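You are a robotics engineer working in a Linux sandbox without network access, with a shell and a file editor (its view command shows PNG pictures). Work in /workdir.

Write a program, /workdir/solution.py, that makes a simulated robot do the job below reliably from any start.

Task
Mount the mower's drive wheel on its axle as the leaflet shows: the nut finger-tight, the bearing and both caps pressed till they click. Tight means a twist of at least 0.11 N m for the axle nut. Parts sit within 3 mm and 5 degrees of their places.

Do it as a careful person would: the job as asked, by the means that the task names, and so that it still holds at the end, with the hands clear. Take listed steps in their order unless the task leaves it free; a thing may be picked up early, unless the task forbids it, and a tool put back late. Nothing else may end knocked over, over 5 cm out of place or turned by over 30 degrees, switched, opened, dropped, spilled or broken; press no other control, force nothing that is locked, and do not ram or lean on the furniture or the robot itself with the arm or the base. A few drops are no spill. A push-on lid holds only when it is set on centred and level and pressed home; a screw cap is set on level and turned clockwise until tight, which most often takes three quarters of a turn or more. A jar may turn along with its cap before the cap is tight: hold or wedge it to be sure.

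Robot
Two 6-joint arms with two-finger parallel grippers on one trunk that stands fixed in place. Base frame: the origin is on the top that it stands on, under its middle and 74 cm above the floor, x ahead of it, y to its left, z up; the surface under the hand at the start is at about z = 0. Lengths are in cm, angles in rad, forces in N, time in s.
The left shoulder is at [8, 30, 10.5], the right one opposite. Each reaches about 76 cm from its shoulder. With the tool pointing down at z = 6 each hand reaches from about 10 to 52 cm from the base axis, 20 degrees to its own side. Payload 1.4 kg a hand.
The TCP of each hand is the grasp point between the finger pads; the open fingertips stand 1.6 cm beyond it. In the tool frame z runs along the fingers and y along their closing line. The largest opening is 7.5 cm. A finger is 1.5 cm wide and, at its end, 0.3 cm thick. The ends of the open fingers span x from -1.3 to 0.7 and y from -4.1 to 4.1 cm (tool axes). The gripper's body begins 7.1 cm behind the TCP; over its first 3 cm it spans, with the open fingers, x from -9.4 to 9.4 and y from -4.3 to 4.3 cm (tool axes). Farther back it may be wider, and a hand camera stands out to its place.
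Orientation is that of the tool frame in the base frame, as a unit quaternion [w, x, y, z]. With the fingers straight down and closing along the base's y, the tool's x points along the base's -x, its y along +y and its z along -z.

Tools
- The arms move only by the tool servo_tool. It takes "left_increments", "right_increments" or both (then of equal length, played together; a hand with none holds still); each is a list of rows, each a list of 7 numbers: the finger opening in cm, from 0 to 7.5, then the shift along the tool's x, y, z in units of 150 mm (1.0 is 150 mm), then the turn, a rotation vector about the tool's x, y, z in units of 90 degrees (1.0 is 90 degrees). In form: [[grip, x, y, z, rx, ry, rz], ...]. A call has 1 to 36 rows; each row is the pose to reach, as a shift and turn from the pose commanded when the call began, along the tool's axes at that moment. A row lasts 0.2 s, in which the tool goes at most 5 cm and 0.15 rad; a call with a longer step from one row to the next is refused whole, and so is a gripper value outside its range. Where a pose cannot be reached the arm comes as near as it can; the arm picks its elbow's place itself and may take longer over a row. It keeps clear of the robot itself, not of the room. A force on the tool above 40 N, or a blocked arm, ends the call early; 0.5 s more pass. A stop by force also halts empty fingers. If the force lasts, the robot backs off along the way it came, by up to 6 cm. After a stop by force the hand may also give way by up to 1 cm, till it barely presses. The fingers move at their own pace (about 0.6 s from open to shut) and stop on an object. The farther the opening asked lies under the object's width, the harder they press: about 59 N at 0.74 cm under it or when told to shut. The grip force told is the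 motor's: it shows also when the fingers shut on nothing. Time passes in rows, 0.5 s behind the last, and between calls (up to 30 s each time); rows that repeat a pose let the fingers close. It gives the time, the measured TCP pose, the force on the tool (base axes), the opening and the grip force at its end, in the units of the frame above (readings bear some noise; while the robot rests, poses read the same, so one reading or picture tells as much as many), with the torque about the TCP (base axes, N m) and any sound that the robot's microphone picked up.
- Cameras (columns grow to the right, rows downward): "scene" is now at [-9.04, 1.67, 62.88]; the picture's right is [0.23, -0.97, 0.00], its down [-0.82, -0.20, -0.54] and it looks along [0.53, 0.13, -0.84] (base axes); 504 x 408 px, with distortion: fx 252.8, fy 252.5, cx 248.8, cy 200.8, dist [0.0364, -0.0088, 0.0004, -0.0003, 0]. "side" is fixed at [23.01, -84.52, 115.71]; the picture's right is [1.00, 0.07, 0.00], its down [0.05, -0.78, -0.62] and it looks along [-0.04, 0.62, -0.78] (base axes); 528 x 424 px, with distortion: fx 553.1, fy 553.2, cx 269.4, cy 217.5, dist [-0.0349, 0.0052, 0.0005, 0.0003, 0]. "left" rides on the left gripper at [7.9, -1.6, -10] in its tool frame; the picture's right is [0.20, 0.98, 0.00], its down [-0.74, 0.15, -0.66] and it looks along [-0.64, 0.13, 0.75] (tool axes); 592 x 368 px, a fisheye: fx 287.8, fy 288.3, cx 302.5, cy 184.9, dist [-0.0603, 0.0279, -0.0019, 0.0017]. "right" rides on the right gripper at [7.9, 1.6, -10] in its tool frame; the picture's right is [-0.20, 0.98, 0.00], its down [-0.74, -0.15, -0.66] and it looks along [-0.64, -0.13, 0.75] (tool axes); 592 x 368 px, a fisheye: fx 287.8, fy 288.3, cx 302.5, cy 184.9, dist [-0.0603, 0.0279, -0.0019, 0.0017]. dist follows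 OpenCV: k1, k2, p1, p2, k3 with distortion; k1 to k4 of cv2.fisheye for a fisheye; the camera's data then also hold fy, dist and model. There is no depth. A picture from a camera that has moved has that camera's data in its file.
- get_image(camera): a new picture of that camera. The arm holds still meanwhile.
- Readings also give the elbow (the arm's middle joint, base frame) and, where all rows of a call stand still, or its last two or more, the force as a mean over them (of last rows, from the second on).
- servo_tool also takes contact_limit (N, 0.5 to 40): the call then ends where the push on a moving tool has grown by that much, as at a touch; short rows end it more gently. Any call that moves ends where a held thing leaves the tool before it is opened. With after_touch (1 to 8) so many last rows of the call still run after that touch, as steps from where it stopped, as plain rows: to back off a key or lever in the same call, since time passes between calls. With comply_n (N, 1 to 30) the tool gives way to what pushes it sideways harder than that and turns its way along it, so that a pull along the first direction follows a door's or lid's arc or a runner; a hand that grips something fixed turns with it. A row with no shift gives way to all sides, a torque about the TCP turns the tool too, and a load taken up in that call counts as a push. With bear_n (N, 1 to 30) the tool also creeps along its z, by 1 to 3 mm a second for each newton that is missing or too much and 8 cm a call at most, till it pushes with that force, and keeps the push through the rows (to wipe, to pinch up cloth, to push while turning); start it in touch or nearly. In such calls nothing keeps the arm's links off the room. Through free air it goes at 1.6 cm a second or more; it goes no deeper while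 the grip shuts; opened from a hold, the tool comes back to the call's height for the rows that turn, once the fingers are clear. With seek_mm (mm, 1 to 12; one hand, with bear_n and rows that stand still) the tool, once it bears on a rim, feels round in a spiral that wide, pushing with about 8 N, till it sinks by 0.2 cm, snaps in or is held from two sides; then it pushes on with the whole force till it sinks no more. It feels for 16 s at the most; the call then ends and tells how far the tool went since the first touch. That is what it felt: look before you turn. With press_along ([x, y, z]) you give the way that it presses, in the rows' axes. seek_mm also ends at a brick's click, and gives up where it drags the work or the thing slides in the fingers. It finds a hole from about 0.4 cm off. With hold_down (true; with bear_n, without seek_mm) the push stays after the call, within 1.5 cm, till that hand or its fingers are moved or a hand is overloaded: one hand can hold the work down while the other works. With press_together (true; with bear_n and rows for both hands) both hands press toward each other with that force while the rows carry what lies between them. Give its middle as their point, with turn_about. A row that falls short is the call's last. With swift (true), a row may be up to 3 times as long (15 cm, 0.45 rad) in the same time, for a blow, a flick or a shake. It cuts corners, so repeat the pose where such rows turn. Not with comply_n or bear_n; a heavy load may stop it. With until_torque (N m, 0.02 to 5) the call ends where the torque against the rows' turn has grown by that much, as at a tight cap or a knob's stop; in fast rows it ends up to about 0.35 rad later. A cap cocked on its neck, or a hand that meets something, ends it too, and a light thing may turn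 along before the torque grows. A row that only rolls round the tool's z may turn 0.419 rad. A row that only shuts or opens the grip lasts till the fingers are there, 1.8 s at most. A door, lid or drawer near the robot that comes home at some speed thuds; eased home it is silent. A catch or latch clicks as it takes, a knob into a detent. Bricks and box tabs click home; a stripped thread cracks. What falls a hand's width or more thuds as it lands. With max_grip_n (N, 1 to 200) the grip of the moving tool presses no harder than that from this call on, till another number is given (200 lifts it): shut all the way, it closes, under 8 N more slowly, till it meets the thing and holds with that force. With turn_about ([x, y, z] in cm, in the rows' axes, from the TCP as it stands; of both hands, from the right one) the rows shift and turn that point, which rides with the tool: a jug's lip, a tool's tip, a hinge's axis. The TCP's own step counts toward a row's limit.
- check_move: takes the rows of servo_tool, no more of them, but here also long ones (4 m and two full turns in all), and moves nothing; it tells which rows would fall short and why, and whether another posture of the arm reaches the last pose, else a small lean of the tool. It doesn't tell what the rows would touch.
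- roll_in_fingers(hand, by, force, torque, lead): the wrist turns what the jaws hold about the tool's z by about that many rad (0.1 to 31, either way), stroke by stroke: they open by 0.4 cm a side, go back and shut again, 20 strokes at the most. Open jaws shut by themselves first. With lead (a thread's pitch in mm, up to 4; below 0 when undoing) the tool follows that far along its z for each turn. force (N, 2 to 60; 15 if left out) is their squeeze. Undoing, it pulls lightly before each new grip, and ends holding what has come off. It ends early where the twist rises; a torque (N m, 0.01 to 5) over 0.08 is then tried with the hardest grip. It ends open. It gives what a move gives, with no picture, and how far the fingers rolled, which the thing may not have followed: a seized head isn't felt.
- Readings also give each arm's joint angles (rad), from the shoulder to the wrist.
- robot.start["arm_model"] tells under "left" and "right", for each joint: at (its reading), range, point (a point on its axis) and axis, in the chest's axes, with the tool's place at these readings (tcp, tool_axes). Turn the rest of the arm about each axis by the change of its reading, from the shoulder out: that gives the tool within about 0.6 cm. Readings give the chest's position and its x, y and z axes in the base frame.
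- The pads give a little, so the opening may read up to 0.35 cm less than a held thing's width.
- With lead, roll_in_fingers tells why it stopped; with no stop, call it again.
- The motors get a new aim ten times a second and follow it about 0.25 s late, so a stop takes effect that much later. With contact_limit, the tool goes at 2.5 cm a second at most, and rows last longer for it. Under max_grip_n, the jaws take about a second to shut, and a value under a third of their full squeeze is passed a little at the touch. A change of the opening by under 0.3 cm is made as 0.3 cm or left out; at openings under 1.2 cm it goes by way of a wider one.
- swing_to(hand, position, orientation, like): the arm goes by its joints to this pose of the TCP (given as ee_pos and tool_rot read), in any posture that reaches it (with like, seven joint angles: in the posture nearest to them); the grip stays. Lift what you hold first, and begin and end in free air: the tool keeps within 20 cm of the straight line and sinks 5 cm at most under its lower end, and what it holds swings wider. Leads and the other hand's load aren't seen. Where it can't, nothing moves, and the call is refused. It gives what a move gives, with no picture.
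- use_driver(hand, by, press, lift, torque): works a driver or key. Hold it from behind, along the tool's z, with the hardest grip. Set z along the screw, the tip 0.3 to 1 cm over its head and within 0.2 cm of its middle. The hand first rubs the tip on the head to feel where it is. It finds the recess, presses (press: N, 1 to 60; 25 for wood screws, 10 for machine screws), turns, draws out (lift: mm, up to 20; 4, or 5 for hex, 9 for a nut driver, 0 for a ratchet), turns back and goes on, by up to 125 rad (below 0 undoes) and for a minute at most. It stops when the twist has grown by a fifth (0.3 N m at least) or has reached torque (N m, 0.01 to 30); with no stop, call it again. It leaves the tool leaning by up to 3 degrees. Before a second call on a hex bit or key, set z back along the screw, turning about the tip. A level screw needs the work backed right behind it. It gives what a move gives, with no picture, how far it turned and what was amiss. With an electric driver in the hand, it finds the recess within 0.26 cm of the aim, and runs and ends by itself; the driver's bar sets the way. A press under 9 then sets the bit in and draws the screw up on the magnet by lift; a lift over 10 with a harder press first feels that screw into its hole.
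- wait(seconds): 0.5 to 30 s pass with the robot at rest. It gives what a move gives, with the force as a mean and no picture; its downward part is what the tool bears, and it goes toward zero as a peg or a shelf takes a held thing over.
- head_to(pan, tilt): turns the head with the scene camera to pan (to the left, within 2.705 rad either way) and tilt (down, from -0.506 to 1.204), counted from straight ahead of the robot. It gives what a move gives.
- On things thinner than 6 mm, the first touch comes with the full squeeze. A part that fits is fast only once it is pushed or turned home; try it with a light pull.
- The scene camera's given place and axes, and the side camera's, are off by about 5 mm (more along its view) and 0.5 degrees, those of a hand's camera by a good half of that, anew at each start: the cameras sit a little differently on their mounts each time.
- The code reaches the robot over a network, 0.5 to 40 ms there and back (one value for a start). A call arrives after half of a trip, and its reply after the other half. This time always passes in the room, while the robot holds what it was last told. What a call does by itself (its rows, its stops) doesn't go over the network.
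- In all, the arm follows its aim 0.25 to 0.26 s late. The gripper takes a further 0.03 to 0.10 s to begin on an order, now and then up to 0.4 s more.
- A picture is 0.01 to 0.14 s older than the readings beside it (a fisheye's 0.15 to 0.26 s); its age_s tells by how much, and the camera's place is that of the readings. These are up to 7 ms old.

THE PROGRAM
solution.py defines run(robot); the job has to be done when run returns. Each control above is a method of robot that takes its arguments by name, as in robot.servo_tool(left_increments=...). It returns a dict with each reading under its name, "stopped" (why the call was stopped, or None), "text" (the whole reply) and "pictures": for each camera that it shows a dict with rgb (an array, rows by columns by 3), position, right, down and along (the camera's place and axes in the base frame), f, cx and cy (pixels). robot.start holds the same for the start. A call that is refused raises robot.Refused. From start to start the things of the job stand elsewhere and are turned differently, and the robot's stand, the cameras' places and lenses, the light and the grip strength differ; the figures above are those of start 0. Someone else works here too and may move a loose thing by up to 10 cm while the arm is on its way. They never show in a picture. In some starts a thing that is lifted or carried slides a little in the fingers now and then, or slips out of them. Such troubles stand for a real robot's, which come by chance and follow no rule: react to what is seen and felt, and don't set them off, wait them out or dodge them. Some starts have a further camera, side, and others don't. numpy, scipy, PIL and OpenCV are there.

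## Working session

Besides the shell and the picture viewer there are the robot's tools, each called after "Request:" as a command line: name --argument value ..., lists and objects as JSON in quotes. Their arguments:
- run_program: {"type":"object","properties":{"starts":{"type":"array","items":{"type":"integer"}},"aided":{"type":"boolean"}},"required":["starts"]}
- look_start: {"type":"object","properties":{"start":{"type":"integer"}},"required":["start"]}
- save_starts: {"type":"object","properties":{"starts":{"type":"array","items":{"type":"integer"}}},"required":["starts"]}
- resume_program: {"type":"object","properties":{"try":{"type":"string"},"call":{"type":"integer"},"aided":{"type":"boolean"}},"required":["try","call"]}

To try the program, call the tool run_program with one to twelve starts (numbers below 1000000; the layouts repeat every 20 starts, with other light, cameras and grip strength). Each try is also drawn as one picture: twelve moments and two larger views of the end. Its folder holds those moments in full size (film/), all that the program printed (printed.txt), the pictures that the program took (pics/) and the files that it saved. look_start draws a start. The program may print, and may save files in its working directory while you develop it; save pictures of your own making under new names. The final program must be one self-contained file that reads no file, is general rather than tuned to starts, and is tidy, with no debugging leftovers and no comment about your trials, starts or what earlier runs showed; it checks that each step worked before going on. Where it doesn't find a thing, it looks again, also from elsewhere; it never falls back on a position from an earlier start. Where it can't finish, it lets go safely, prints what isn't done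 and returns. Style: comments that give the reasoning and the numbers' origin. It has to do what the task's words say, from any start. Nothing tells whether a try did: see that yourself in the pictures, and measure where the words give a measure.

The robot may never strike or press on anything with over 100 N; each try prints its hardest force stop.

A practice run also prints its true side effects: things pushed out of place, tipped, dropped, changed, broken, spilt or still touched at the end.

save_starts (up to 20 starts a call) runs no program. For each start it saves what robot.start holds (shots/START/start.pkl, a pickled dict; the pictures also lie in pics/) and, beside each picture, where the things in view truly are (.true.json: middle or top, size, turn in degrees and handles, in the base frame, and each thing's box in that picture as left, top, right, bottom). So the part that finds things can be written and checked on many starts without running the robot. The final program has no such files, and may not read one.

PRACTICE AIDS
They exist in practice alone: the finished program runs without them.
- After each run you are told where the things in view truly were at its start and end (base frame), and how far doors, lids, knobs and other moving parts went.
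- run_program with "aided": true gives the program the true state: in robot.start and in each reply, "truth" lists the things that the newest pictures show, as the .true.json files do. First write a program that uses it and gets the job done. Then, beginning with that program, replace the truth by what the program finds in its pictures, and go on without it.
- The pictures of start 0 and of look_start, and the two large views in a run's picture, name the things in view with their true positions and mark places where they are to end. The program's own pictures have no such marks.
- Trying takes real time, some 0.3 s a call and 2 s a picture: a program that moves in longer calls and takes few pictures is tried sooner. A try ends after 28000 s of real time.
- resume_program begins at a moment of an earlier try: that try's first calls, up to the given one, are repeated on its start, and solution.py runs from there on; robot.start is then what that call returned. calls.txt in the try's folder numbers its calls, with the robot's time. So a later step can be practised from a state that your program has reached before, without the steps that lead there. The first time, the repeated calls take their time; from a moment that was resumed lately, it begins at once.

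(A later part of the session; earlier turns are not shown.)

Request:
run_program --starts '[0,2,3,4,5,7,13,1,8,18]' --aided true

```text
start 0: the program ran to its end; ended at 1252 s after 612 calls; force stops 0; side effects: none; picture: runs/040_start0/film.png
truly, at the start (base frame, cm): dust shield middle [43.4, -21.3, 0.8], turned -85.0 degrees; pinion gear middle [36.3, 16.4, 0.7], turned 13.0 degrees; drive wheel middle [29.0, 44.9, 2.2], turned -28.0 degrees; pinion cap middle [28.9, -14.9, 0.5], turned 43.0 degrees; wheel bearing middle [42.4, 3.8, 0.6], turned 32.0 degrees; axle nut middle [30.4, -35.9, 0.6], turned 153.0 degrees; hub cap middle [11.6, -3.9, 1.5], turned 25.0 degrees; wheel leaflet middle [57.9, 20.5, 13.3], turned -84.0 degrees; carburetor middle [35.7, -49.5, 2.6], turned -102.0 degrees; hank of rope middle [64.0, -33.0, 4.4], turned -84.0 degrees; insulator block middle [25.7, -49.3, 0.7], turned -82.0 degrees; spacer plate middle [38.5, -60.0, 1.6], turned -90.0 degrees; carburetor gasket middle [32.0, -60.0, 1.5], turned -90.0 degrees; gasket stand middle [32.0, -60.0, 0.7], turned -90.0 degrees; port gasket middle [25.5, -60.0, 1.5], turned -90.0 degrees; paint can middle [61.0, 64.0, 7.9], turned -70.0 degrees
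truly, at the end (base frame, cm): dust shield middle [26.5, 16.0, 3.1], turned -91.0 degrees; pinion gear middle [31.5, 16.0, 3.3], turned 31.0 degrees; drive wheel middle [26.5, 16.0, 4.9], turned -88.0 degrees; pinion cap middle [31.5, 16.0, 4.5], turned 103.0 degrees; wheel bearing middle [26.5, 16.0, 6.7], turned 91.0 degrees; axle nut middle [26.5, 16.0, 8.0], turned 172.0 degrees; hub cap middle [26.5, 16.0, 7.6], turned 65.0 degrees; insulator block middle [25.7, -49.3, 0.7], turned -82.0 degrees; port gasket middle [25.5, -60.0, 1.5], turned -90.0 degrees; carburetor gasket middle [32.0, -60.0, 1.5], turned -90.0 degrees; gasket stand middle [32.0, -60.0, 0.7], turned -90.0 degrees; carburetor middle [35.7, -49.5, 2.6], turned -102.0 degrees; spacer plate middle [38.5, -60.0, 1.6], turned -90.0 degrees
Trouble: injected drop
Trouble: injected drop
The drive wheel is mounted.

start 2: the program ran to its end; ended at 769 s after 399 calls; force stops 0; side effects: none; picture: runs/040_start2/film.png
truly, at the start (base frame, cm): dust shield middle [43.3, 15.3, 0.8], turned -74.0 degrees; pinion gear middle [17.3, 28.4, 0.7], turned 13.0 degrees; drive wheel middle [19.1, 62.4, 2.2], turned -138.0 degrees; pinion cap middle [25.6, 13.2, 0.5], turned -117.0 degrees; wheel bearing middle [22.3, 22.8, 0.6], turned -28.0 degrees; axle nut middle [23.7, -9.4, 0.6], turned 6.0 degrees; hub cap middle [18.4, 2.8, 1.5], turned -144.0 degrees; carburetor middle [40.7, -29.5, 2.6], turned -102.0 degrees; insulator block middle [30.7, -29.3, 0.7], turned -82.0 degrees; carburetor gasket middle [37.0, -40.0, 1.5], turned -90.0 degrees; spacer plate middle [43.5, -40.0, 1.6], turned -90.0 degrees; gasket stand middle [37.0, -40.0, 0.7], turned -90.0 degrees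; port gasket middle [30.5, -40.0, 1.5], turned -90.0 degrees; wheel leaflet middle [64.5, 33.9, 13.3], turned -89.0 degrees; hank of rope middle [69.0, -13.0, 4.4], turned -84.0 degrees; carburetor leaflet middle [65.9, -63.0, 13.3], turned -90.0 degrees
truly, at the end (base frame, cm): dust shield middle [31.5, 36.1, 3.1], turned -90.0 degrees; pinion gear middle [36.5, 36.0, 3.3], turned -40.0 degrees; drive wheel middle [31.5, 36.0, 4.9], turned 173.0 degrees; pinion cap middle [36.5, 36.0, 4.5], turned -47.0 degrees; wheel bearing middle [31.5, 36.0, 6.7], turned 30.0 degrees; axle nut middle [31.5, 36.0, 8.0], turned 90.0 degrees; hub cap middle [31.5, 36.0, 7.6], turned -105.0 degrees; port gasket middle [30.5, -40.0, 1.5], turned -90.0 degrees; carburetor gasket middle [37.0, -40.0, 1.5], turned -90.0 degrees; gasket stand middle [37.0, -40.0, 0.7], turned -90.0 degrees; insulator block middle [30.7, -29.3, 0.7], turned -82.0 degrees; air cleaner base middle [30.5, -77.0, 0.6], turned -86.0 degrees; spacer plate middle [43.5, -40.0, 1.6], turned -90.0 degrees; carburetor middle [40.7, -29.5, 2.6], turned -102.0 degrees; foam pad middle [39.5, -77.0, 0.5], turned -85.0 degrees
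Trouble: the wheel bearing is not where it was seen
Trouble: injected drop
The drive wheel is mounted.

start 3: the program ran to its end; ended at 1330 s after 661 calls; force stops 0; side effects: none; picture: runs/040_start3/film.png
truly, at the start (base frame, cm): dust shield middle [35.9, -6.4, 0.8], turned 139.0 degrees; pinion gear middle [20.0, -0.7, 0.7], turned 26.0 degrees; drive wheel middle [37.2, 36.6, 2.2], turned 100.0 degrees; pinion cap middle [25.2, 10.6, 0.5], turned 125.0 degrees; wheel bearing middle [27.0, -22.4, 0.6], turned -172.0 degrees; axle nut middle [26.3, -36.9, 0.6], turned 123.0 degrees; hub cap middle [37.4, -27.9, 1.5], turned 105.0 degrees; carburetor middle [40.7, -49.5, 2.6], turned -102.0 degrees; insulator block middle [30.7, -49.3, 0.7], turned -82.0 degrees; hank of rope middle [69.0, -33.0, 4.4], turned -84.0 degrees; wheel leaflet middle [64.4, 10.0, 13.3], turned -95.0 degrees; carburetor gasket middle [37.0, -60.0, 1.5], turned -90.0 degrees; spacer plate middle [43.5, -60.0, 1.6], turned -90.0 degrees; gasket stand middle [37.0, -60.0, 0.7], turned -90.0 degrees; port gasket middle [30.5, -60.0, 1.5], turned -90.0 degrees; paint can middle [66.0, 64.0, 7.9], turned -70.0 degrees
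truly, at the end (base frame, cm): dust shield middle [31.5, 16.0, 3.1], turned -89.0 degrees; pinion gear middle [36.5, 16.0, 3.3], turned 134.0 degrees; drive wheel middle [31.5, 16.0, 4.9], turned 60.0 degrees; pinion cap middle [36.5, 16.0, 4.5], turned -164.0 degrees; wheel bearing middle [31.5, 16.0, 6.7], turned -30.0 degrees; axle nut middle [31.5, 16.0, 8.0], turned -10.0 degrees; hub cap middle [31.5, 16.0, 7.6], turned -81.0 degrees; insulator block middle [30.7, -49.3, 0.7], turned -82.0 degrees; port gasket middle [30.5, -60.0, 1.5], turned -90.0 degrees; carburetor gasket middle [37.0, -60.0, 1.5], turned -90.0 degrees; gasket stand middle [37.0, -60.0, 0.7], turned -90.0 degrees; carburetor middle [40.7, -49.5, 2.6], turned -102.0 degrees; spacer plate middle [43.5, -60.0, 1.6], turned -90.0 degrees
Trouble: injected drop
Trouble: injected drop
The drive wheel is mounted.

start 4: the program ran to its end; ended at 1036 s after 520 calls; force stops 0; side effects: none; picture: runs/040_start4/film.png
truly, at the start (base frame, cm): dust shield middle [43.7, -1.6, 0.8], turned 40.0 degrees; pinion gear middle [19.5, 14.0, 0.7], turned 169.0 degrees; drive wheel middle [31.8, 61.1, 2.2], turned -48.0 degrees; pinion cap middle [20.7, -13.1, 0.5], turned 139.0 degrees; wheel bearing middle [25.9, -2.0, 0.6], turned 148.0 degrees; axle nut middle [30.5, -17.5, 0.6], turned -115.0 degrees; hub cap middle [36.2, -24.4, 1.5], turned -92.0 degrees; carburetor middle [40.7, -39.5, 2.6], turned -102.0 degrees; insulator block middle [30.7, -39.3, 0.7], turned -82.0 degrees; carburetor gasket middle [37.0, -50.0, 1.5], turned -90.0 degrees; spacer plate middle [43.5, -50.0, 1.6], turned -90.0 degrees; gasket stand middle [37.0, -50.0, 0.7], turned -90.0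 degrees; port gasket middle [30.5, -50.0, 1.5], turned -90.0 degrees; wheel leaflet middle [65.8, 26.6, 13.3], turned -89.0 degrees; hank of rope middle [69.0, -23.0, 4.4], turned -84.0 degrees
truly, at the end (base frame, cm): dust shield middle [31.4, 26.1, 3.1], turned -90.0 degrees; pinion gear middle [36.5, 26.0, 3.3], turned -143.0 degrees; drive wheel middle [31.5, 26.0, 4.9], turned -129.0 degrees; pinion cap middle [36.5, 26.0, 4.5], turned -159.0 degrees; wheel bearing middle [31.5, 26.0, 6.7], turned -162.0 degrees; hub cap middle [31.5, 26.0, 7.6], turned 28.0 degrees; port gasket middle [30.5, -50.0, 1.5], turned -90.0 degrees; insulator block middle [30.7, -39.3, 0.7], turned -82.0 degrees; carburetor gasket middle [37.0, -50.0, 1.5], turned -90.0 degrees; gasket stand middle [37.0, -50.0, 0.7], turned -90.0 degrees; carburetor middle [40.7, -39.5, 2.6], turned -102.0 degrees; spacer plate middle [43.5, -50.0, 1.6], turned -90.0 degrees; air cleaner base middle [30.5, -87.0, 0.6], turned -86.0 degrees
Trouble: injected drop
Trouble: injected drop
The drive wheel is mounted.

start 5: the program ran to its end; ended at 1629 s after 826 calls; force stops 0; side effects: none; picture: runs/040_start5/film.png
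truly, at the start (base frame, cm): dust shield middle [31.3, -6.4, 0.8], turned -162.0 degrees; pinion gear middle [41.5, -23.3, 0.7], turned 51.0 degrees; drive wheel middle [27.1, 45.3, 2.2], turned 66.0 degrees; pinion cap middle [45.3, -2.5, 0.5], turned 154.0 degrees; wheel bearing middle [19.6, -22.3, 0.6], turned 59.0 degrees; axle nut middle [12.5, 12.1, 0.6], turned -138.0 degrees; hub cap middle [12.4, -5.3, 1.5], turned 59.0 degrees; carburetor middle [35.7, -49.5, 2.6], turned -102.0 degrees; wheel leaflet middle [60.2, 13.8, 13.3], turned -89.0 degrees; hank of rope middle [64.0, -33.0, 4.4], turned -84.0 degrees; insulator block middle [25.7, -49.3, 0.7], turned -82.0 degrees; spacer plate middle [38.5, -60.0, 1.6], turned -90.0 degrees; carburetor gasket middle [32.0, -60.0, 1.5], turned -90.0 degrees; gasket stand middle [32.0, -60.0, 0.7], turned -90.0 degrees; port gasket middle [25.5, -60.0, 1.5], turned -90.0 degrees; paint can middle [61.0, 64.0, 7.9], turned -70.0 degrees
truly, at the end (base frame, cm): dust shield middle [26.5, 16.0, 3.1], turned -90.0 degrees; drive wheel middle [26.5, 16.0, 4.9], turned 1.0 degrees; pinion cap middle [31.5, 16.0, 4.5], turned -180.0 degrees; wheel bearing middle [26.5, 16.0, 6.7], turned -20.0 degrees; axle nut middle [26.5, 16.0, 8.0], turned 48.0 degrees; hub cap middle [26.5, 16.0, 7.6], turned 89.0 degrees; insulator block middle [25.7, -49.3, 0.7], turned -82.0 degrees; port gasket middle [25.5, -60.0, 1.5], turned -90.0 degrees; carburetor gasket middle [32.0, -60.0, 1.5], turned -90.0 degrees; gasket stand middle [32.0, -60.0, 0.7], turned -90.0 degrees; carburetor middle [35.7, -49.5, 2.6], turned -102.0 degrees; spacer plate middle [38.5, -60.0, 1.6], turned -90.0 degrees
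Trouble: the dust shield is not where it was seen
Trouble: injected drop
Trouble: the left arm was stopped: stopped in row 4 (left hand): the held thing left the tool; the commanded pose is now the measured one
Trouble: injected drop
Trouble: the drive wheel lies out of reach
Trouble: the drive wheel lies out of reach
Trouble: the drive wheel lies out of reach
The drive wheel is mounted.

start 7: the program ran to its end; ended at 1179 s after 577 calls; force stops 0; side effects: none; picture: runs/040_start7/film.png
truly, at the start (base frame, cm): dust shield middle [41.7, -9.4, 0.8], turned -178.0 degrees; pinion gear middle [27.8, -18.7, 0.7], turned 88.0 degrees; drive wheel middle [29.7, 48.0, 2.2], turned 3.0 degrees; pinion cap middle [37.9, 9.9, 0.5], turned 178.0 degrees; wheel bearing middle [20.7, 17.8, 0.6], turned -111.0 degrees; axle nut middle [25.7, -11.7, 0.6], turned 103.0 degrees; hub cap middle [28.2, 2.7, 1.5], turned 162.0 degrees; carburetor middle [40.7, -39.5, 2.6], turned -102.0 degrees; insulator block middle [30.7, -39.3, 0.7], turned -82.0 degrees; carburetor gasket middle [37.0, -50.0, 1.5], turned -90.0 degrees; spacer plate middle [43.5, -50.0, 1.6], turned -90.0 degrees; gasket stand middle [37.0, -50.0, 0.7], turned -90.0 degrees; port gasket middle [30.5, -50.0, 1.5], turned -90.0 degrees; wheel leaflet middle [62.8, 16.0, 13.3], turned -85.0 degrees; hank of rope middle [69.0, -23.0, 4.4], turned -84.0 degrees
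truly, at the end (base frame, cm): dust shield middle [31.5, 26.0, 3.1], turned -90.0 degrees; pinion gear middle [36.5, 26.0, 3.3], turned -166.0 degrees; drive wheel middle [31.5, 26.0, 4.9], turned -44.0 degrees; pinion cap middle [36.5, 26.0, 4.5], turned -131.0 degrees; wheel bearing middle [31.5, 26.0, 6.7], turned -40.0 degrees; hub cap middle [31.5, 26.0, 7.6], turned -157.0 degrees; port gasket middle [30.5, -50.0, 1.5], turned -90.0 degrees; insulator block middle [30.7, -39.3, 0.7], turned -82.0 degrees; carburetor gasket middle [37.0, -50.0, 1.5], turned -90.0 degrees; gasket stand middle [37.0, -50.0, 0.7], turned -90.0 degrees; carburetor middle [40.7, -39.5, 2.6], turned -102.0 degrees; spacer plate middle [43.5, -50.0, 1.6], turned -90.0 degrees
Trouble: the wheel bearing is not where it was seen
Trouble: injected drop
Trouble: injected drop
The drive wheel is mounted.

start 13: the program ran to its end; ended at 1150 s after 591 calls; force stops 0; side effects: none; picture: runs/040_start13/film.png
truly, at the start (base frame, cm): dust shield middle [43.7, -13.4, 0.8], turned -14.0 degrees; pinion gear middle [18.5, -31.8, 0.7], turned 161.0 degrees; drive wheel middle [38.7, 39.6, 2.2], turned -54.0 degrees; pinion cap middle [29.0, -13.8, 0.5], turned -7.0 degrees; wheel bearing middle [34.4, -28.3, 0.6], turned 41.0 degrees; axle nut middle [26.8, -21.7, 0.6], turned 68.0 degrees; hub cap middle [41.6, -27.7, 1.5], turned 107.0 degrees; carburetor middle [40.7, -49.5, 2.6], turned -102.0 degrees; insulator block middle [30.7, -49.3, 0.7], turned -82.0 degrees; wheel leaflet middle [64.8, 16.5, 13.3], turned -89.0 degrees; hank of rope middle [69.0, -33.0, 4.4], turned -84.0 degrees; carburetor gasket middle [37.0, -60.0, 1.5], turned -90.0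 degrees; spacer plate middle [43.5, -60.0, 1.6], turned -90.0 degrees; gasket stand middle [37.0, -60.0, 0.7], turned -90.0 degrees; port gasket middle [30.5, -60.0, 1.5], turned -90.0 degrees; paint can middle [66.0, 64.0, 7.9], turned -70.0 degrees
truly, at the end (base frame, cm): dust shield middle [31.5, 16.0, 3.1], turned -90.0 degrees; pinion gear middle [36.5, 16.0, 3.3], turned -29.0 degrees; drive wheel middle [31.5, 16.0, 4.9], turned -94.0 degrees; pinion cap middle [36.5, 16.0, 4.5], turned 42.0 degrees; wheel bearing middle [31.5, 16.0, 6.7], turned 168.0 degrees; axle nut middle [31.5, 16.0, 8.0], turned 110.0 degrees; hub cap middle [31.5, 16.0, 7.6], turned -83.0 degrees; insulator block middle [30.7, -49.3, 0.7], turned -82.0 degrees; port gasket middle [30.5, -60.0, 1.5], turned -90.0 degrees; carburetor gasket middle [37.0, -60.0, 1.5], turned -90.0 degrees; gasket stand middle [37.0, -60.0, 0.7], turned -90.0 degrees; carburetor middle [40.7, -49.5, 2.6], turned -102.0 degrees; spacer plate middle [43.5, -60.0, 1.6], turned -90.0 degrees
Trouble: the left arm was stopped: stopped in row 4 (left hand): the held thing left the tool; the commanded pose is now the measured one
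Trouble: injected drop
Trouble: injected drop
The drive wheel is mounted.

start 1: the program ran to its end; ended at 1830 s after 698 calls; force stops 0; side effects: none; picture: runs/040_start1/film.png
truly, at the start (base frame, cm): dust shield middle [32.7, -5.4, 0.8], turned -83.0 degrees; pinion gear middle [45.9, 24.8, 0.7], turned 4.0 degrees; drive wheel middle [24.8, 53.2, 2.2], turned 34.0 degrees; pinion cap middle [23.0, 26.1, 0.5], turned 138.0 degrees; wheel bearing middle [16.9, 17.9, 0.6], turned -138.0 degrees; axle nut middle [13.7, -11.0, 0.6], turned 89.0 degrees; hub cap middle [48.9, -6.4, 1.5], turned -66.0 degrees; carburetor middle [40.7, -39.5, 2.6], turned -102.0 degrees; insulator block middle [30.7, -39.3, 0.7], turned -82.0 degrees; carburetor gasket middle [37.0, -50.0, 1.5], turned -90.0 degrees; spacer plate middle [43.5, -50.0, 1.6], turned -90.0 degrees; wheel leaflet middle [63.1, 34.1, 13.3], turned -80.0 degrees; gasket stand middle [37.0, -50.0, 0.7], turned -90.0 degrees; port gasket middle [30.5, -50.0, 1.5], turned -90.0 degrees; hank of rope middle [69.0, -23.0, 4.4], turned -84.0 degrees
truly, at the end (base frame, cm): dust shield middle [32.6, -5.8, 0.8], turned -83.0 degrees; pinion gear middle [8.1, 69.3, 0.7], turned -141.0 degrees; drive wheel middle [24.8, 53.2, 2.2], turned 34.0 degrees; pinion cap middle [32.7, -11.0, 1.2], turned 125.0 degrees; wheel bearing middle [16.3, -4.3, 0.6], turned -178.0 degrees; axle nut middle [14.8, 2.8, 0.6], turned -36.0 degrees; hub cap middle [17.8, 9.1, 1.5], turned 82.0 degrees; port gasket middle [30.8, -50.5, 1.5], turned -89.0 degrees; insulator block middle [30.7, -39.3, 0.7], turned -82.0 degrees; carburetor gasket middle [37.3, -50.4, 1.5], turned -89.0 degrees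; gasket stand middle [37.3, -50.5, 0.7], turned -89.0 degrees; carburetor middle [40.7, -39.5, 2.6], turned -102.0 degrees; spacer plate middle [43.8, -50.3, 1.6], turned -89.0 degrees; wheel leaflet middle [63.1, 34.1, 13.3], turned -80.0 degrees; air cleaner base middle [30.5, -87.0, 0.6], turned -86.0 degrees
Trouble: the left arm cannot reach [ 8.5 57.2  1. ]
Trouble: the left arm cannot reach [ 8.5 56.9  0.9]
Trouble: the left arm was stopped: stopped in row 5 (left hand): the held thing left the tool; the commanded pose is now the measured one
Trouble: something keeps the right hand from [ 31.2 -49.5   2.7]

start 8: the program ran to its end; ended at 2083 s after 862 calls; force stops 0; side effects: none; picture: runs/040_start8/film.png
truly, at the start (base frame, cm): dust shield middle [33.5, -13.2, 0.8], turned 166.0 degrees; pinion gear middle [54.6, -5.5, 0.7], turned 16.0 degrees; drive wheel middle [34.6, 37.3, 2.2], turned 56.0 degrees; pinion cap middle [25.1, -33.0, 0.5], turned 144.0 degrees; wheel bearing middle [33.7, -1.4, 0.6], turned 179.0 degrees; axle nut middle [45.6, 2.5, 0.6], turned -28.0 degrees; hub cap middle [47.2, -37.8, 1.5], turned -122.0 degrees; carburetor middle [40.7, -49.5, 2.6], turned -102.0 degrees; wheel leaflet middle [63.5, 21.0, 13.3], turned -93.0 degrees; insulator block middle [30.7, -49.3, 0.7], turned -82.0 degrees; hank of rope middle [69.0, -33.0, 4.4], turned -84.0 degrees; carburetor gasket middle [37.0, -60.0, 1.5], turned -90.0 degrees; spacer plate middle [43.5, -60.0, 1.6], turned -90.0 degrees; gasket stand middle [37.0, -60.0, 0.7], turned -90.0 degrees; port gasket middle [30.5, -60.0, 1.5], turned -90.0 degrees; paint can middle [66.0, 64.0, 7.9], turned -70.0 degrees
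truly, at the end (base frame, cm): dust shield middle [33.5, -13.2, 0.8], turned 166.0 degrees; pinion gear middle [8.6, -11.8, 0.7], turned -154.0 degrees; drive wheel middle [34.6, 37.3, 2.2], turned 56.0 degrees; pinion cap middle [22.8, 51.4, 0.5], turned -145.0 degrees; wheel bearing middle [12.0, 13.1, 0.6], turned -177.0 degrees; axle nut middle [16.7, 5.4, 0.6], turned -10.0 degrees; hub cap middle [47.2, -37.8, 1.5], turned -122.0 degrees; insulator block middle [30.7, -49.3, 0.7], turned -82.0 degrees; port gasket middle [30.5, -60.0, 1.5], turned -90.0 degrees; carburetor gasket middle [37.0, -60.0, 1.5], turned -90.0 degrees; gasket stand middle [37.0, -60.0, 0.7], turned -90.0 degrees; carburetor middle [40.7, -49.5, 2.6], turned -102.0 degrees; spacer plate middle [43.5, -60.0, 1.6], turned -90.0 degrees
Trouble: the pinion cap does not stand upright yet
Trouble: the pinion cap does not stand upright yet

start 18: the program crashed; ended at 1261 s after 1365 calls; force stops 0; side effects: none; picture: runs/040_start18/film.png
truly, at the start (base frame, cm): dust shield middle [45.5, -13.4, 0.8], turned -61.0 degrees; pinion gear middle [16.9, -28.4, 0.7], turned -61.0 degrees; drive wheel middle [28.0, 39.9, 2.2], turned -106.0 degrees; pinion cap middle [22.4, 4.9, 0.5], turned -146.0 degrees; wheel bearing middle [27.9, -11.8, 0.6], turned -86.0 degrees; axle nut middle [28.6, 1.3, 0.6], turned 90.0 degrees; hub cap middle [50.5, -34.0, 1.5], turned -178.0 degrees; wheel leaflet middle [57.7, 25.8, 13.3], turned -106.0 degrees; carburetor middle [40.7, -49.5, 2.6], turned -102.0 degrees; insulator block middle [30.7, -49.3, 0.7], turned -82.0 degrees; hank of rope middle [69.0, -33.0, 4.4], turned -84.0 degrees; carburetor gasket middle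 [37.0, -60.0, 1.5], turned -90.0 degrees; spacer plate middle [43.5, -60.0, 1.6], turned -90.0 degrees; gasket stand middle [37.0, -60.0, 0.7], turned -90.0 degrees; port gasket middle [30.5, -60.0, 1.5], turned -90.0 degrees; paint can middle [66.0, 64.0, 7.9], turned -70.0 degrees
truly, at the end (base frame, cm): dust shield middle [45.5, -13.4, 0.8], turned -61.0 degrees; pinion gear middle [16.9, -28.4, 0.7], turned -61.0 degrees; drive wheel middle [28.0, 39.9, 2.2], turned -106.0 degrees; pinion cap middle [4.4, 18.7, 0.9], turned 179.0 degrees; wheel bearing middle [27.9, -11.8, 0.6], turned -86.0 degrees; axle nut middle [28.6, 1.3, 0.6], turned 90.0 degrees; hub cap middle [50.5, -34.0, 1.5], turned -178.0 degrees
hort of [ 11.2 -49.3  15. ]
Trouble: the right arm fell short of [ 11.2 -49.3  15. ]
Trouble: the right arm fell short of [ 11.2 -49.3  15. ]
Trouble: the right arm fell short of [ 11.2 -49.3  15. ]
Trouble: the right arm fell short of [ 11.2 -49.3  15. ]
Trouble: the right arm fell short of [ 11.2 -49.3  15. ]
Trouble: the right arm fell short of [ 11.2 -49.3  15. ]
Trouble: the right arm fell short of [ 11.2 -49.3  15. ]
Trouble: the right arm fell short of [ 11.2 -49.3  15. ]
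Trouble: the right arm fell short of [ 11.2 -49.3  15. ]
Trouble: the right arm fell short of [ 11.2 -49.3  15. ]
Trouble: the hub cap lies out of reach
Trouble: the right arm fell short of [ 11.2 -49.3  15. ]
Trouble: the right arm fell short of [ 11.2 -49.3  15. ]
Trouble: the right arm fell short of [ 11.2 -49.3  15. ]
Trouble: the right arm fell short of [ 11.2 -49.3  15. ]
Trouble: the right arm fell short of [ 11.2 -49.3  15. ]
Trouble: the right arm fell short of [ 11.2 -49.3  15. ]
Trouble: the right arm fell short of [ 11.2 -49.3  15. ]
Trouble: the right arm fell short of [ 11.2 -49.3  15. ]
Trouble: the right arm fell short of [ 11.2 -49.3  15. ]
Trouble: the right arm fell short of [ 11.2 -49.3  15. ]
Trouble: the right arm fell short of [ 11.2 -49.3  15. ]
Trouble: the right arm fell short of [ 11.2 -49.3  15. ]
Trouble: the right arm fell short of [ 11.2 -49.3  15. ]
Trouble: the right arm fell short of [ 11.2 -49.3  15. ]
Trouble: the right arm fell short of [ 11.2 -49.3  15. ]
Trouble: the right arm fell short of [ 11.2 -49.3  15. ]
Trouble: the right arm fell short of [ 11.2 -49.3  15. ]
Traceback (most recent call last):
  File "solution.py", line 49, in flip
    job.withdraw()
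    ~~~~~~~~~~~~^^
  File "/workdir/dev/core.py", line 1863, in withdraw
    self.park(self.busy)
    ~~~~~~~~~^^^^^^^^^^^
  File "/workdir/dev/core.py", line 1124, in park
    travel(arm, poses[(overlap(swollen(heights, 3.5), poses, points) + np.arange(6) / 10).argmin()], heights)
    ~~~~~~^^^^^^^^^^^^^^^^^^^^^^^^^^^^^^^^^^^^^^^^^^^^^^^^^^^^^^^^^^^^^^^^^^^^^^^^^^^^^^^^^^^^^^^^^^^^^^^^^^^
  File "/workdir/dev/core.py", line 810, in travel
    raise Trouble(f'the {arm.side} arm fell short of {goal[:3, 3].round(1)}')
core.Trouble: the right arm fell short of [ 11.2 -49.3  15. ]
```

```bash
cd /workdir; n=$(grep -n "TROUBLE" runs/040_start18/log.txt | head -1 | cut -d: -f1); sed -n "$((n-32)),$((n+22))p" runs/040_start18/log.txt | grep -v calibrate | cut -c1-330
```

```text
[71 152s] TRUTH pinion cap [4.4, 18.7, 0.9] 179.0 84 [-0.5, 2.3]
[71 152s]   candidate [ 6.4 18.7  1.2] -0.6 [0.48 0.65 0.  ]
[71 152s]   candidate [25.2  8.7  0.8] -7.3 [0.2  0.42 0.36]
[71 152s]   candidate [10.4  4.9  0.3] -6.8 [0.65 0.26 0.28]
[71 152s]   candidate [13.6  1.5  0.7] -6.4 [0.37 0.31 0.32]
[72 152s]   travel left 3049 [[15.5, 10.2, 12.0], [11.2, 49.3, 24.0], [11.2, 49.3, 15.0]]
[75 184s]    call head_to {'pan': 0, 'tilt': 0.95} stopped: None {}
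[76 184s] believe pinion cap [ 4.4 18.3] 0.8
[76 184s]   travel left 3236 [[11.2, 49.3, 15.0], [3.7, 13.2, 24.0], [3.7, 13.2, 12.0]]
[79 191s]   travel left 122 [[3.7, 13.2, 12.0], [3.7, 13.2, 24.0], [3.7, 13.2, 12.0]]
[82 199s]   travel left 453 [[3.7, 13.2, 12.0], [3.7, 13.2, 12.0], [3.7, 13.2, 12.0]]
[84 203s] WHERE pinion cap [ 4.4 18.3  0. ]
[84 203s] TRUTH pinion cap [4.4, 18.7, 0.9] 179.0 84 [-0.5, 2.3]
[84 203s]   candidate [ 4.1 17.8  1.1] 28.2 [0.91 0.82 0.74]
[84 203s]   candidate [ 6.8 11.   0.8] -9.1 [0.17 0.28 0.28]
[84 203s]   candidate [-1.2  9.8  0.7] -10.7 [0.2  0.26 0.08]
[84 203s]   candidate [ 0.9 28.   1.1] -1.6 [0.6  0.46 0.  ]
[84 203s]   fit 28 pic 29 lying pinion cap 31: share 0.91 seen 1.00 [  4.11  17.77   1.11 -78.27  72.41  70.01]
[84 203s]   fit 29 pic 30 lying pinion cap 31: share 0.82 seen 1.00 [  4.23  17.83   0.98 -78.27  72.37  70.16]
[84 203s]   fit 30 pic 31 lying pinion cap 23: share 0.74 seen 1.00 [  4.2   17.83   1.14 -74.02  69.32  71.73]
[84 203s]   fit 31 pic 29 fallen pinion cap: share 0.91 seen 1.00 [ 4.03 18.31  0.21  0.02 -0.02 95.61]
[84 203s]   fit 32 pic 30 fallen pinion cap: share 0.79 seen 1.00 [ 4.25 18.37  0.18  0.14 -0.12 95.9 ]
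[84 203s]   fit 33 pic 31 fallen pinion cap: share 0.57 seen 1.00 [ 4.11 18.23  0.14  0.02 -0.02 94.56]
[85 203s]    check right hand would fall short: row 6, 7 (row 6: the arm would meet the other arm; short by 9.5 cm and 0.227 rad; no clear posture reaches the last pose 
[85 203s] choose fallen pinion cap 86 right False lean 32
[85 203s]   travel left 2196 [[3.6, 13.1, 12.1], [11.2, 49.3, 24.0], [11.2, 49.3, 15.0]]
[87 236s]   travel right 355 [[4.1, 17.4, 5.4]]
[89 244s]    SHORT right row 9 (row 9: the arm would meet the robot's body; short by 2.0 cm and 0.035 rad)
[89 244s] TRUTH pinion cap [4.4, 18.7, 0.9] 179.0 84 [-0.5, 2.3]
[89 244s] TROUBLE pinion cap the right arm fell short of [ 4.1 17.4  5.4]
[92 248s]   travel right 110 [[9.6, 11.9, 12.0], [11.2, -49.3, 15.0], [11.2, -49.3, 15.0]]
[94 256s]   travel left 3277 [[11.2, 49.3, 15.0], [3.6, 13.2, 24.0], [3.6, 13.2, 12.0]]
[97 263s]   travel left 127 [[3.6, 13.2, 12.0], [3.6, 13.2, 24.0], [3.6, 13.2, 12.0]]
[100 271s]   travel left 477 [[3.6, 13.2, 12.0]]
[102 275s] WHERE pinion cap [ 4.2 17.8  1. ]
[102 275s] TRUTH pinion cap [4.4, 18.7, 0.9] 179.0 84 [-0.5, 2.3]
[102 275s]   candidate [ 4.  18.6  0.9] 27.9 [0.94 0.89 0.7 ]
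[102 275s]   candidate [-0.8  9.2  0.8] -9.1 [0.48 0.26 0.22]
[102 275s]   candidate [12.6  7.4  1. ] -6.0 [0.44 0.41 0.31]
[102 275s]   candidate [ 7. 11.  1.] -7.3 [0.28 0.4  0.18]
[102 275s]   fit 34 pic 32 lying pinion cap 32: share 0.94 seen 1.00 [  3.98  18.57   0.92  59.79  66.51 -69.  ]
[102 275s]   fit 35 pic 33 lying pinion cap 30: share 0.89 seen 1.00 [  4.    18.62   0.87  59.85  67.51 -68.1 ]
[102 275s]   fit 36 pic 34 lying pinion cap 21: share 0.70 seen 1.00 [  4.04  18.56   0.85  63.79  69.38 -67.49]
[102 275s]   fit 37 pic 32 fallen pinion cap: share 0.91 seen 1.00 [  3.92  17.99   0.27   0.05   0.05 -84.07]
[102 275s]   fit 38 pic 33 fallen pinion cap: share 0.85 seen 1.00 [  4.14  18.07   0.14   0.18   0.2  -83.94]
[102 275s]   fit 39 pic 34 fallen pinion cap: share 0.57 seen 1.00 [  4.06  17.94   0.13   0.02   0.02 -84.47]
[103 275s]    check left hand would fall short: row 7 (row 7: the arm would meet the robot's body; short by 5.0 cm and 0.0 rad; another posture of the arm reaches the las
[104 275s]    check right hand would fall short: row 6, 7 (row 6: the arm would meet the other arm; short by 9.5 cm and 0.209 rad; no clear posture reaches the last pose 
[104 275s] choose fallen pinion cap 74 right False lean 32
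```

```bash
cd /workdir && for s in 1 8 18; do echo == $s; grep "TRUTH\|choose fallen\|TROUBLE\|INJECT\|RIGHTED\|believe [a-z]" runs/040_start$s/log.txt | cut -c1-120 | sed 's/^\[[0-9]* [0-9]*s\] //' | uniq | awk '!/fell short/ || c++<2' | head -75; done
```

```text
== 1
TRUTH pinion cap [23.0, 26.1, 0.5] 138.0 0 [0.0, 1.0]
INJECT DROP pinion cap [15.1  5.9  9.2]
TRUTH pinion cap [24.2, 4.9, 0.5] 35.0 180 [0.0, 1.0]
choose fallen pinion cap 79 right False lean 32
TRUTH pinion cap [19.0, 9.1, 1.0] 89.0 107 [-0.3, 2.2]
choose fallen pinion cap 27 left False lean 12
TRUTH pinion cap [9.1, 60.8, 1.1] 170.0 62 [-0.1, 2.2]
TROUBLE pinion cap the left arm cannot reach [ 8.5 57.2  1. ]
TRUTH pinion cap [5.4, 66.0, 0.9] 97.0 84 [-0.1, 1.9]
believe pinion cap [ 5.9 65.9] 0.9
TRUTH pinion cap [5.4, 66.0, 0.9] 97.0 84 [-0.1, 1.9]
choose fallen pinion cap 40 left False lean 8
TRUTH pinion cap [9.0, 60.0, 1.0] -11.0 123 [-0.1, 2.1]
TROUBLE pinion cap the left arm cannot reach [ 8.5 56.9  0.9]
TRUTH pinion cap [13.7, 51.9, 1.0] -161.0 107 [-0.5, 2.4]
believe pinion cap [14.1 51.8] 0.38
TRUTH pinion cap [13.7, 51.9, 1.0] -161.0 107 [-0.5, 2.4]
RIGHTED pinion cap
TRUTH pinion cap [13.7, 51.9, 1.0] -161.0 107 [-0.5, 2.4]
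INJECT DROP pinion cap [14.8  5.9  9.3]
TRUTH pinion cap [13.7, 51.9, 1.0] -161.0 107 [-0.5, 2.4]
choose fallen pinion cap 206 left False lean 40
TRUTH pinion cap [24.3, 9.3, 1.0] 31.0 88 [-0.2, 2.1]
TROUBLE pinion cap the left arm was stopped: stopped in row 5 (left hand): the held thing left the tool; the 
TRUTH pinion cap [27.3, 5.7, 0.5] 153.0 0 [0.0, 1.0]
believe pinion cap [27.7  5.9] 0.91
TRUTH pinion cap [27.3, 5.7, 0.5] 153.0 0 [0.0, 1.0]
RIGHTED pinion cap
TRUTH wheel bearing [16.9, 17.9, 0.6] -138.0 0 [0.0, 1.2]
INJECT DROP wheel bearing [ 8.7 65.8  9.6]
TRUTH wheel bearing [16.9, 17.9, 0.6] -138.0 0 [0.0, 1.2]
RIGHTED wheel bearing
TRUTH pinion cap [27.3, 5.7, 0.5] 153.0 0 [0.0, 1.0]
INJECT DROP pinion cap [14.9  6.1  8.8]
TRUTH pinion cap [13.0, 19.7, 0.5] -149.0 180 [0.0, 1.0]
believe pinion cap [13.3 19.8] 0.79
TRUTH pinion cap [13.0, 19.7, 0.5] -149.0 180 [0.0, 1.0]
choose fallen pinion cap 96 right False lean 40
TRUTH pinion cap [20.4, 8.9, 0.5] 45.0 180 [0.0, 1.0]
choose fallen pinion cap 81 right False lean 40
TRUTH pinion cap [22.0, 7.5, 0.5] -174.0 0 [0.0, 1.0]
RIGHTED pinion cap
TRUTH pinion gear [45.9, 24.8, 0.7] 4.0 0 [0.0, 1.4]
INJECT DROP pinion gear [ 9.  62.9  8.8]
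TRUTH pinion gear [8.1, 69.3, 0.7] -141.0 180 [0.0, 1.4]
RIGHTED pinion gear
TRUTH axle nut [13.7, -11.0, 0.6] 89.0 0 [0.0, 1.2]
INJECT DROP axle nut [14.8 -9.1  9.1]
TRUTH axle nut [14.1, -2.7, 0.9] -83.0 99 [-0.2, 2.0]
choose fallen axle nut 21 right False lean 32
TRUTH axle nut [14.8, 2.8, 0.6] -36.0 0 [0.0, 1.2]
RIGHTED axle nut
TRUTH pinion cap [22.0, 7.5, 0.5] -174.0 0 [0.0, 1.0]
INJECT DROP pinion cap [14.9 -8.9  9.2]
TRUTH pinion cap [32.6, -11.0, 1.2] 125.0 90 [-0.1, 2.5]
believe pinion cap [ 38.  -49.1] 0.35
TRUTH pinion cap [32.6, -11.0, 1.2] 125.0 90 [-0.1, 2.5]
choose fallen pinion cap 913 right False lean 17
TRUTH pinion cap [32.6, -11.0, 1.2] 125.0 90 [-0.1, 2.5]
TROUBLE pinion cap something keeps the right hand from [ 31.2 -49.5   2.7]
TRUTH pinion cap [32.6, -11.0, 1.2] 125.0 90 [-0.1, 2.5]
RIGHTED pinion cap
TRUTH hub cap [48.9, -6.4, 1.5] -66.0 0 [0.0, 2.9]
INJECT DROP hub cap [14.9 -9.1  9.1]
TRUTH hub cap [24.7, -2.7, 1.6] -90.0 176 [-0.1, 3.3]
choose fallen hub cap 109 right False lean 40
TRUTH hub cap [23.0, 6.4, 2.5] -131.0 90 [-0.3, 5.2]
choose fallen hub cap 20 left False lean 16
TRUTH hub cap [17.8, 9.1, 1.5] 82.0 0 [0.0, 2.9]
RIGHTED hub cap
TRUTH wheel bearing [16.9, 17.9, 0.6] -138.0 0 [0.0, 1.2]
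INJECT DROP wheel bearing [ 8.8 57.   9.1]
TRUTH wheel bearing [13.4, 61.2, 0.6] 8.0 180 [0.0, 1.2]
choose fallen wheel bearing 101 left False lean 40
TRUTH wheel bearing [16.3, -4.3, 0.6] -178.0 0 [0.0, 1.2]
== 8
TRUTH pinion cap [25.1, -33.0, 0.5] 144.0 0 [0.0, 1.0]
INJECT DROP pinion cap [14.8  8.7  8.9]
TRUTH pinion cap [4.1, 15.1, 0.5] 88.0 180 [0.0, 1.0]
choose fallen pinion cap 89 right False lean 40
TRUTH pinion cap [10.7, 2.6, 0.5] -68.0 180 [0.0, 1.0]
choose fallen pinion cap 79 right False lean 40
TRUTH pinion cap [17.7, 9.3, 0.5] -140.0 0 [0.0, 1.0]
RIGHTED pinion cap
TRUTH pinion cap [17.7, 9.3, 0.5] -140.0 0 [0.0, 1.0]
INJECT DROP pinion cap [15.  56.8  9.3]
TRUTH pinion cap [16.5, 60.2, 0.5] 8.0 0 [0.0, 1.0]
RIGHTED pinion cap
TRUTH wheel bearing [33.7, -1.4, 0.6] 179.0 0 [0.0, 1.2]
INJECT DROP wheel bearing [15.4  8.9  8.6]
TRUTH wheel bearing [12.0, 13.1, 0.6] -177.0 0 [0.0, 1.2]
RIGHTED wheel bearing
TRUTH pinion cap [16.5, 60.2, 0.5] 8.0 0 [0.0, 1.0]
INJECT DROP pinion cap [15.  60.   8.9]
TRUTH pinion cap [22.4, 70.8, 0.5] -103.0 180 [0.0, 1.0]
choose fallen pinion cap 97 left False lean 40
TRUTH pinion cap [22.8, 50.6, 0.5] -68.0 180 [0.0, 1.0]
choose fallen pinion cap 81 left False lean 24
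TRUTH pinion cap [22.5, 51.8, 0.5] -178.0 180 [0.0, 1.0]
choose fallen pinion cap 78 left False lean 24
TRUTH pinion cap [22.8, 51.6, 0.5] 57.0 180 [0.0, 1.0]
choose fallen pinion cap 80 left False lean 24
TRUTH pinion cap [22.8, 51.8, 0.5] -73.0 180 [0.0, 1.0]
choose fallen pinion cap 79 left False lean 24
TRUTH pinion cap [22.2, 51.6, 0.5] 174.0 180 [0.0, 1.0]
TROUBLE pinion cap the pinion cap does not stand upright yet
TRUTH pinion cap [22.2, 51.6, 0.5] 174.0 180 [0.0, 1.0]
choose fallen pinion cap 80 left False lean 24
TRUTH pinion cap [22.8, 51.8, 0.5] 34.0 180 [0.0, 1.0]
choose fallen pinion cap 80 left False lean 40
TRUTH pinion cap [23.4, 50.8, 0.5] -161.0 180 [0.0, 1.0]
choose fallen pinion cap 87 left False lean 40
TRUTH pinion cap [24.1, 50.8, 0.5] 29.0 180 [0.0, 1.0]
choose fallen pinion cap 86 left False lean 40
TRUTH pinion cap [23.6, 51.0, 0.5] -153.0 180 [0.0, 1.0]
choose fallen pinion cap 82 left False lean 24
TRUTH pinion cap [23.9, 51.9, 0.5] 87.0 180 [0.0, 1.0]
TROUBLE pinion cap the pinion cap does not stand upright yet
TRUTH pinion cap [23.9, 51.9, 0.5] 87.0 180 [0.0, 1.0]
choose fallen pinion cap 86 left False lean 40
TRUTH pinion cap [23.3, 51.5, 0.5] -72.0 180 [0.0, 1.0]
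choose fallen pinion cap 80 left False lean 24
TRUTH pinion cap [23.4, 51.9, 0.5] 161.0 180 [0.0, 1.0]
choose fallen pinion cap 84 left False lean 40
TRUTH pinion cap [21.8, 51.8, 0.9] 164.0 84 [-0.1, 1.9]
choose fallen pinion cap 18 left False lean 0
TRUTH pinion cap [22.7, 51.2, 0.5] 179.0 0 [0.0, 1.0]
RIGHTED pinion cap
TRUTH pinion gear [54.6, -5.5, 0.7] 16.0 0 [0.0, 1.4]
INJECT DROP pinion gear [15.2 -8.7  9.2]
TRUTH pinion gear [8.6, -11.8, 0.7] -154.0 180 [0.0, 1.4]
RIGHTED pinion gear
TRUTH axle nut [45.6, 2.5, 0.6] -28.0 0 [0.0, 1.2]
INJECT DROP axle nut [18.   0.   8.8]
TRUTH axle nut [19.6, 0.8, 1.0] 63.0 92 [0.0, 2.0]
choose fallen axle nut 18 right False lean 12
TRUTH axle nut [16.7, 5.4, 0.6] -10.0 0 [0.0, 1.2]
RIGHTED axle nut
TRUTH pinion cap [22.7, 51.2, 0.5] 179.0 0 [0.0, 1.0]
INJECT DROP pinion cap [18.  60.   8.9]
TRUTH pinion cap [25.5, 72.6, 0.5] -139.0 180 [0.0, 1.0]
believe pinion cap [26.8 72.4] 0.68
TRUTH pinion cap [25.5, 72.6, 0.5] -139.0 180 [0.0, 1.0]
choose fallen pinion cap 90 left False lean 40
TRUTH pinion cap [21.4, 51.4, 0.9] -117.0 90 [-0.4, 2.3]
choose fallen pinion cap 21 left False lean 16
TRUTH pinion cap [22.8, 51.4, 0.5] -145.0 0 [0.0, 1.0]
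RIGHTED pinion cap
== 18
TRUTH pinion cap [22.4, 4.9, 0.5] -146.0 0 [0.0, 1.0]
INJECT DROP pinion cap [15.   9.   8.7]
TRUTH pinion cap [4.4, 18.7, 0.9] 179.0 84 [-0.5, 2.3]
believe pinion cap [ 4.4 18.3] 0.8
TRUTH pinion cap [4.4, 18.7, 0.9] 179.0 84 [-0.5, 2.3]
choose fallen pinion cap 86 right False lean 32
TRUTH pinion cap [4.4, 18.7, 0.9] 179.0 84 [-0.5, 2.3]
TROUBLE pinion cap the right arm fell short of [ 4.1 17.4  5.4]
TRUTH pinion cap [4.4, 18.7, 0.9] 179.0 84 [-0.5, 2.3]
choose fallen pinion cap 74 right False lean 32
TRUTH pinion cap [4.4, 18.7, 0.9] 179.0 84 [-0.5, 2.3]
TROUBLE pinion cap the right arm fell short of [ 4.1 17.2  5.5]
TRUTH pinion cap [4.4, 18.7, 0.9] 179.0 84 [-0.5, 2.3]
choose fallen pinion cap 111 right False lean 32
TRUTH pinion cap [4.4, 18.7, 0.9] 179.0 84 [-0.5, 2.3]
TRUTH pinion cap [4.4, 18.7, 0.9] 179.0 84 [-0.5, 2.3]
choose fallen pinion cap 160 right False lean 32
TRUTH pinion cap [4.4, 18.7, 0.9] 179.0 84 [-0.5, 2.3]
TRUTH pinion cap [4.4, 18.7, 0.9] 179.0 84 [-0.5, 2.3]
choose fallen pinion cap 151 right False lean 32
TRUTH pinion cap [4.4, 18.7, 0.9] 179.0 84 [-0.5, 2.3]
TRUTH pinion cap [4.4, 18.7, 0.9] 179.0 84 [-0.5, 2.3]
choose fallen pinion cap 153 right False lean 32
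TRUTH pinion cap [4.4, 18.7, 0.9] 179.0 84 [-0.5, 2.3]
TRUTH pinion cap [4.4, 18.7, 0.9] 179.0 84 [-0.5, 2.3]
choose fallen pinion cap 191 right False lean 32
TRUTH pinion cap [4.4, 18.7, 0.9] 179.0 84 [-0.5, 2.3]
TRUTH pinion cap [4.4, 18.7, 0.9] 179.0 84 [-0.5, 2.3]
choose fallen pinion cap 192 right False lean 32
TRUTH pinion cap [4.4, 18.7, 0.9] 179.0 84 [-0.5, 2.3]
TRUTH pinion cap [4.4, 18.7, 0.9] 179.0 84 [-0.5, 2.3]
choose fallen pinion cap 197 right False lean 40
TRUTH pinion cap [4.4, 18.7, 0.9] 179.0 84 [-0.5, 2.3]
TROUBLE pinion cap something keeps the right hand from [ 4.4 17.2  4.5]
TRUTH pinion cap [4.4, 18.7, 0.9] 179.0 84 [-0.5, 2.3]
choose fallen pinion cap 231 right False lean 32
TRUTH pinion cap [4.4, 18.7, 0.9] 179.0 84 [-0.5, 2.3]
TROUBLE pinion cap something keeps the right hand from [ 3.5 17.2  4.5]
TRUTH pinion cap [4.4, 18.7, 0.9] 179.0 84 [-0.5, 2.3]
TRUTH pinion cap [4.4, 18.7, 0.9] 179.0 84 [-0.5, 2.3]
TRUTH pinion cap [4.4, 18.7, 0.9] 179.0 84 [-0.5, 2.3]
TRUTH pinion cap [4.4, 18.7, 0.9] 179.0 84 [-0.5, 2.3]
TRUTH pinion cap [4.4, 18.7, 0.9] 179.0 84 [-0.5, 2.3]
TRUTH pinion cap [4.4, 18.7, 0.9] 179.0 84 [-0.5, 2.3]
TRUTH pinion cap [4.4, 18.7, 0.9] 179.0 84 [-0.5, 2.3]
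TRUTH pinion cap [4.4, 18.7, 0.9] 179.0 84 [-0.5, 2.3]
TRUTH wheel bearing [27.9, -11.8, 0.6] -86.0 0 [0.0, 1.2]
TRUTH wheel bearing [27.9, -11.8, 0.6] -86.0 0 [0.0, 1.2]
TRUTH wheel bearing [27.9, -11.8, 0.6] -86.0 0 [0.0, 1.2]
TRUTH wheel bearing [27.9, -11.8, 0.6] -86.0 0 [0.0, 1.2]
TRUTH wheel bearing [27.9, -11.8, 0.6] -86.0 0 [0.0, 1.2]
TRUTH wheel bearing [27.9, -11.8, 0.6] -86.0 0 [0.0, 1.2]
TRUTH wheel bearing [27.9, -11.8, 0.6] -86.0 0 [0.0, 1.2]
TRUTH wheel bearing [27.9, -11.8, 0.6] -86.0 0 [0.0, 1.2]
TRUTH wheel bearing [27.9, -11.8, 0.6] -86.0 0 [0.0, 1.2]
TRUTH pinion cap [4.4, 18.7, 0.9] 179.0 84 [-0.5, 2.3]
TRUTH pinion cap [4.4, 18.7, 0.9] 179.0 84 [-0.5, 2.3]
TRUTH pinion cap [4.4, 18.7, 0.9] 179.0 84 [-0.5, 2.3]
TRUTH pinion cap [4.4, 18.7, 0.9] 179.0 84 [-0.5, 2.3]
TRUTH pinion cap [4.4, 18.7, 0.9] 179.0 84 [-0.5, 2.3]
TRUTH pinion cap [4.4, 18.7, 0.9] 179.0 84 [-0.5, 2.3]
TRUTH pinion cap [4.4, 18.7, 0.9] 179.0 84 [-0.5, 2.3]
TRUTH pinion cap [4.4, 18.7, 0.9] 179.0 84 [-0.5, 2.3]
TRUTH pinion cap [4.4, 18.7, 0.9] 179.0 84 [-0.5, 2.3]
TRUTH pinion gear [16.9, -28.4, 0.7] -61.0 0 [0.0, 1.4]
TRUTH pinion gear [16.9, -28.4, 0.7] -61.0 0 [0.0, 1.4]
TRUTH pinion gear [16.9, -28.4, 0.7] -61.0 0 [0.0, 1.4]
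TRUTH pinion gear [16.9, -28.4, 0.7] -61.0 0 [0.0, 1.4]
TRUTH pinion gear [16.9, -28.4, 0.7] -61.0 0 [0.0, 1.4]
TRUTH pinion gear [16.9, -28.4, 0.7] -61.0 0 [0.0, 1.4]
TRUTH pinion gear [16.9, -28.4, 0.7] -61.0 0 [0.0, 1.4]
TRUTH pinion gear [16.9, -28.4, 0.7] -61.0 0 [0.0, 1.4]
TRUTH pinion gear [16.9, -28.4, 0.7] -61.0 0 [0.0, 1.4]
TRUTH axle nut [28.6, 1.3, 0.6] 90.0 0 [0.0, 1.2]
TRUTH axle nut [28.6, 1.3, 0.6] 90.0 0 [0.0, 1.2]
```

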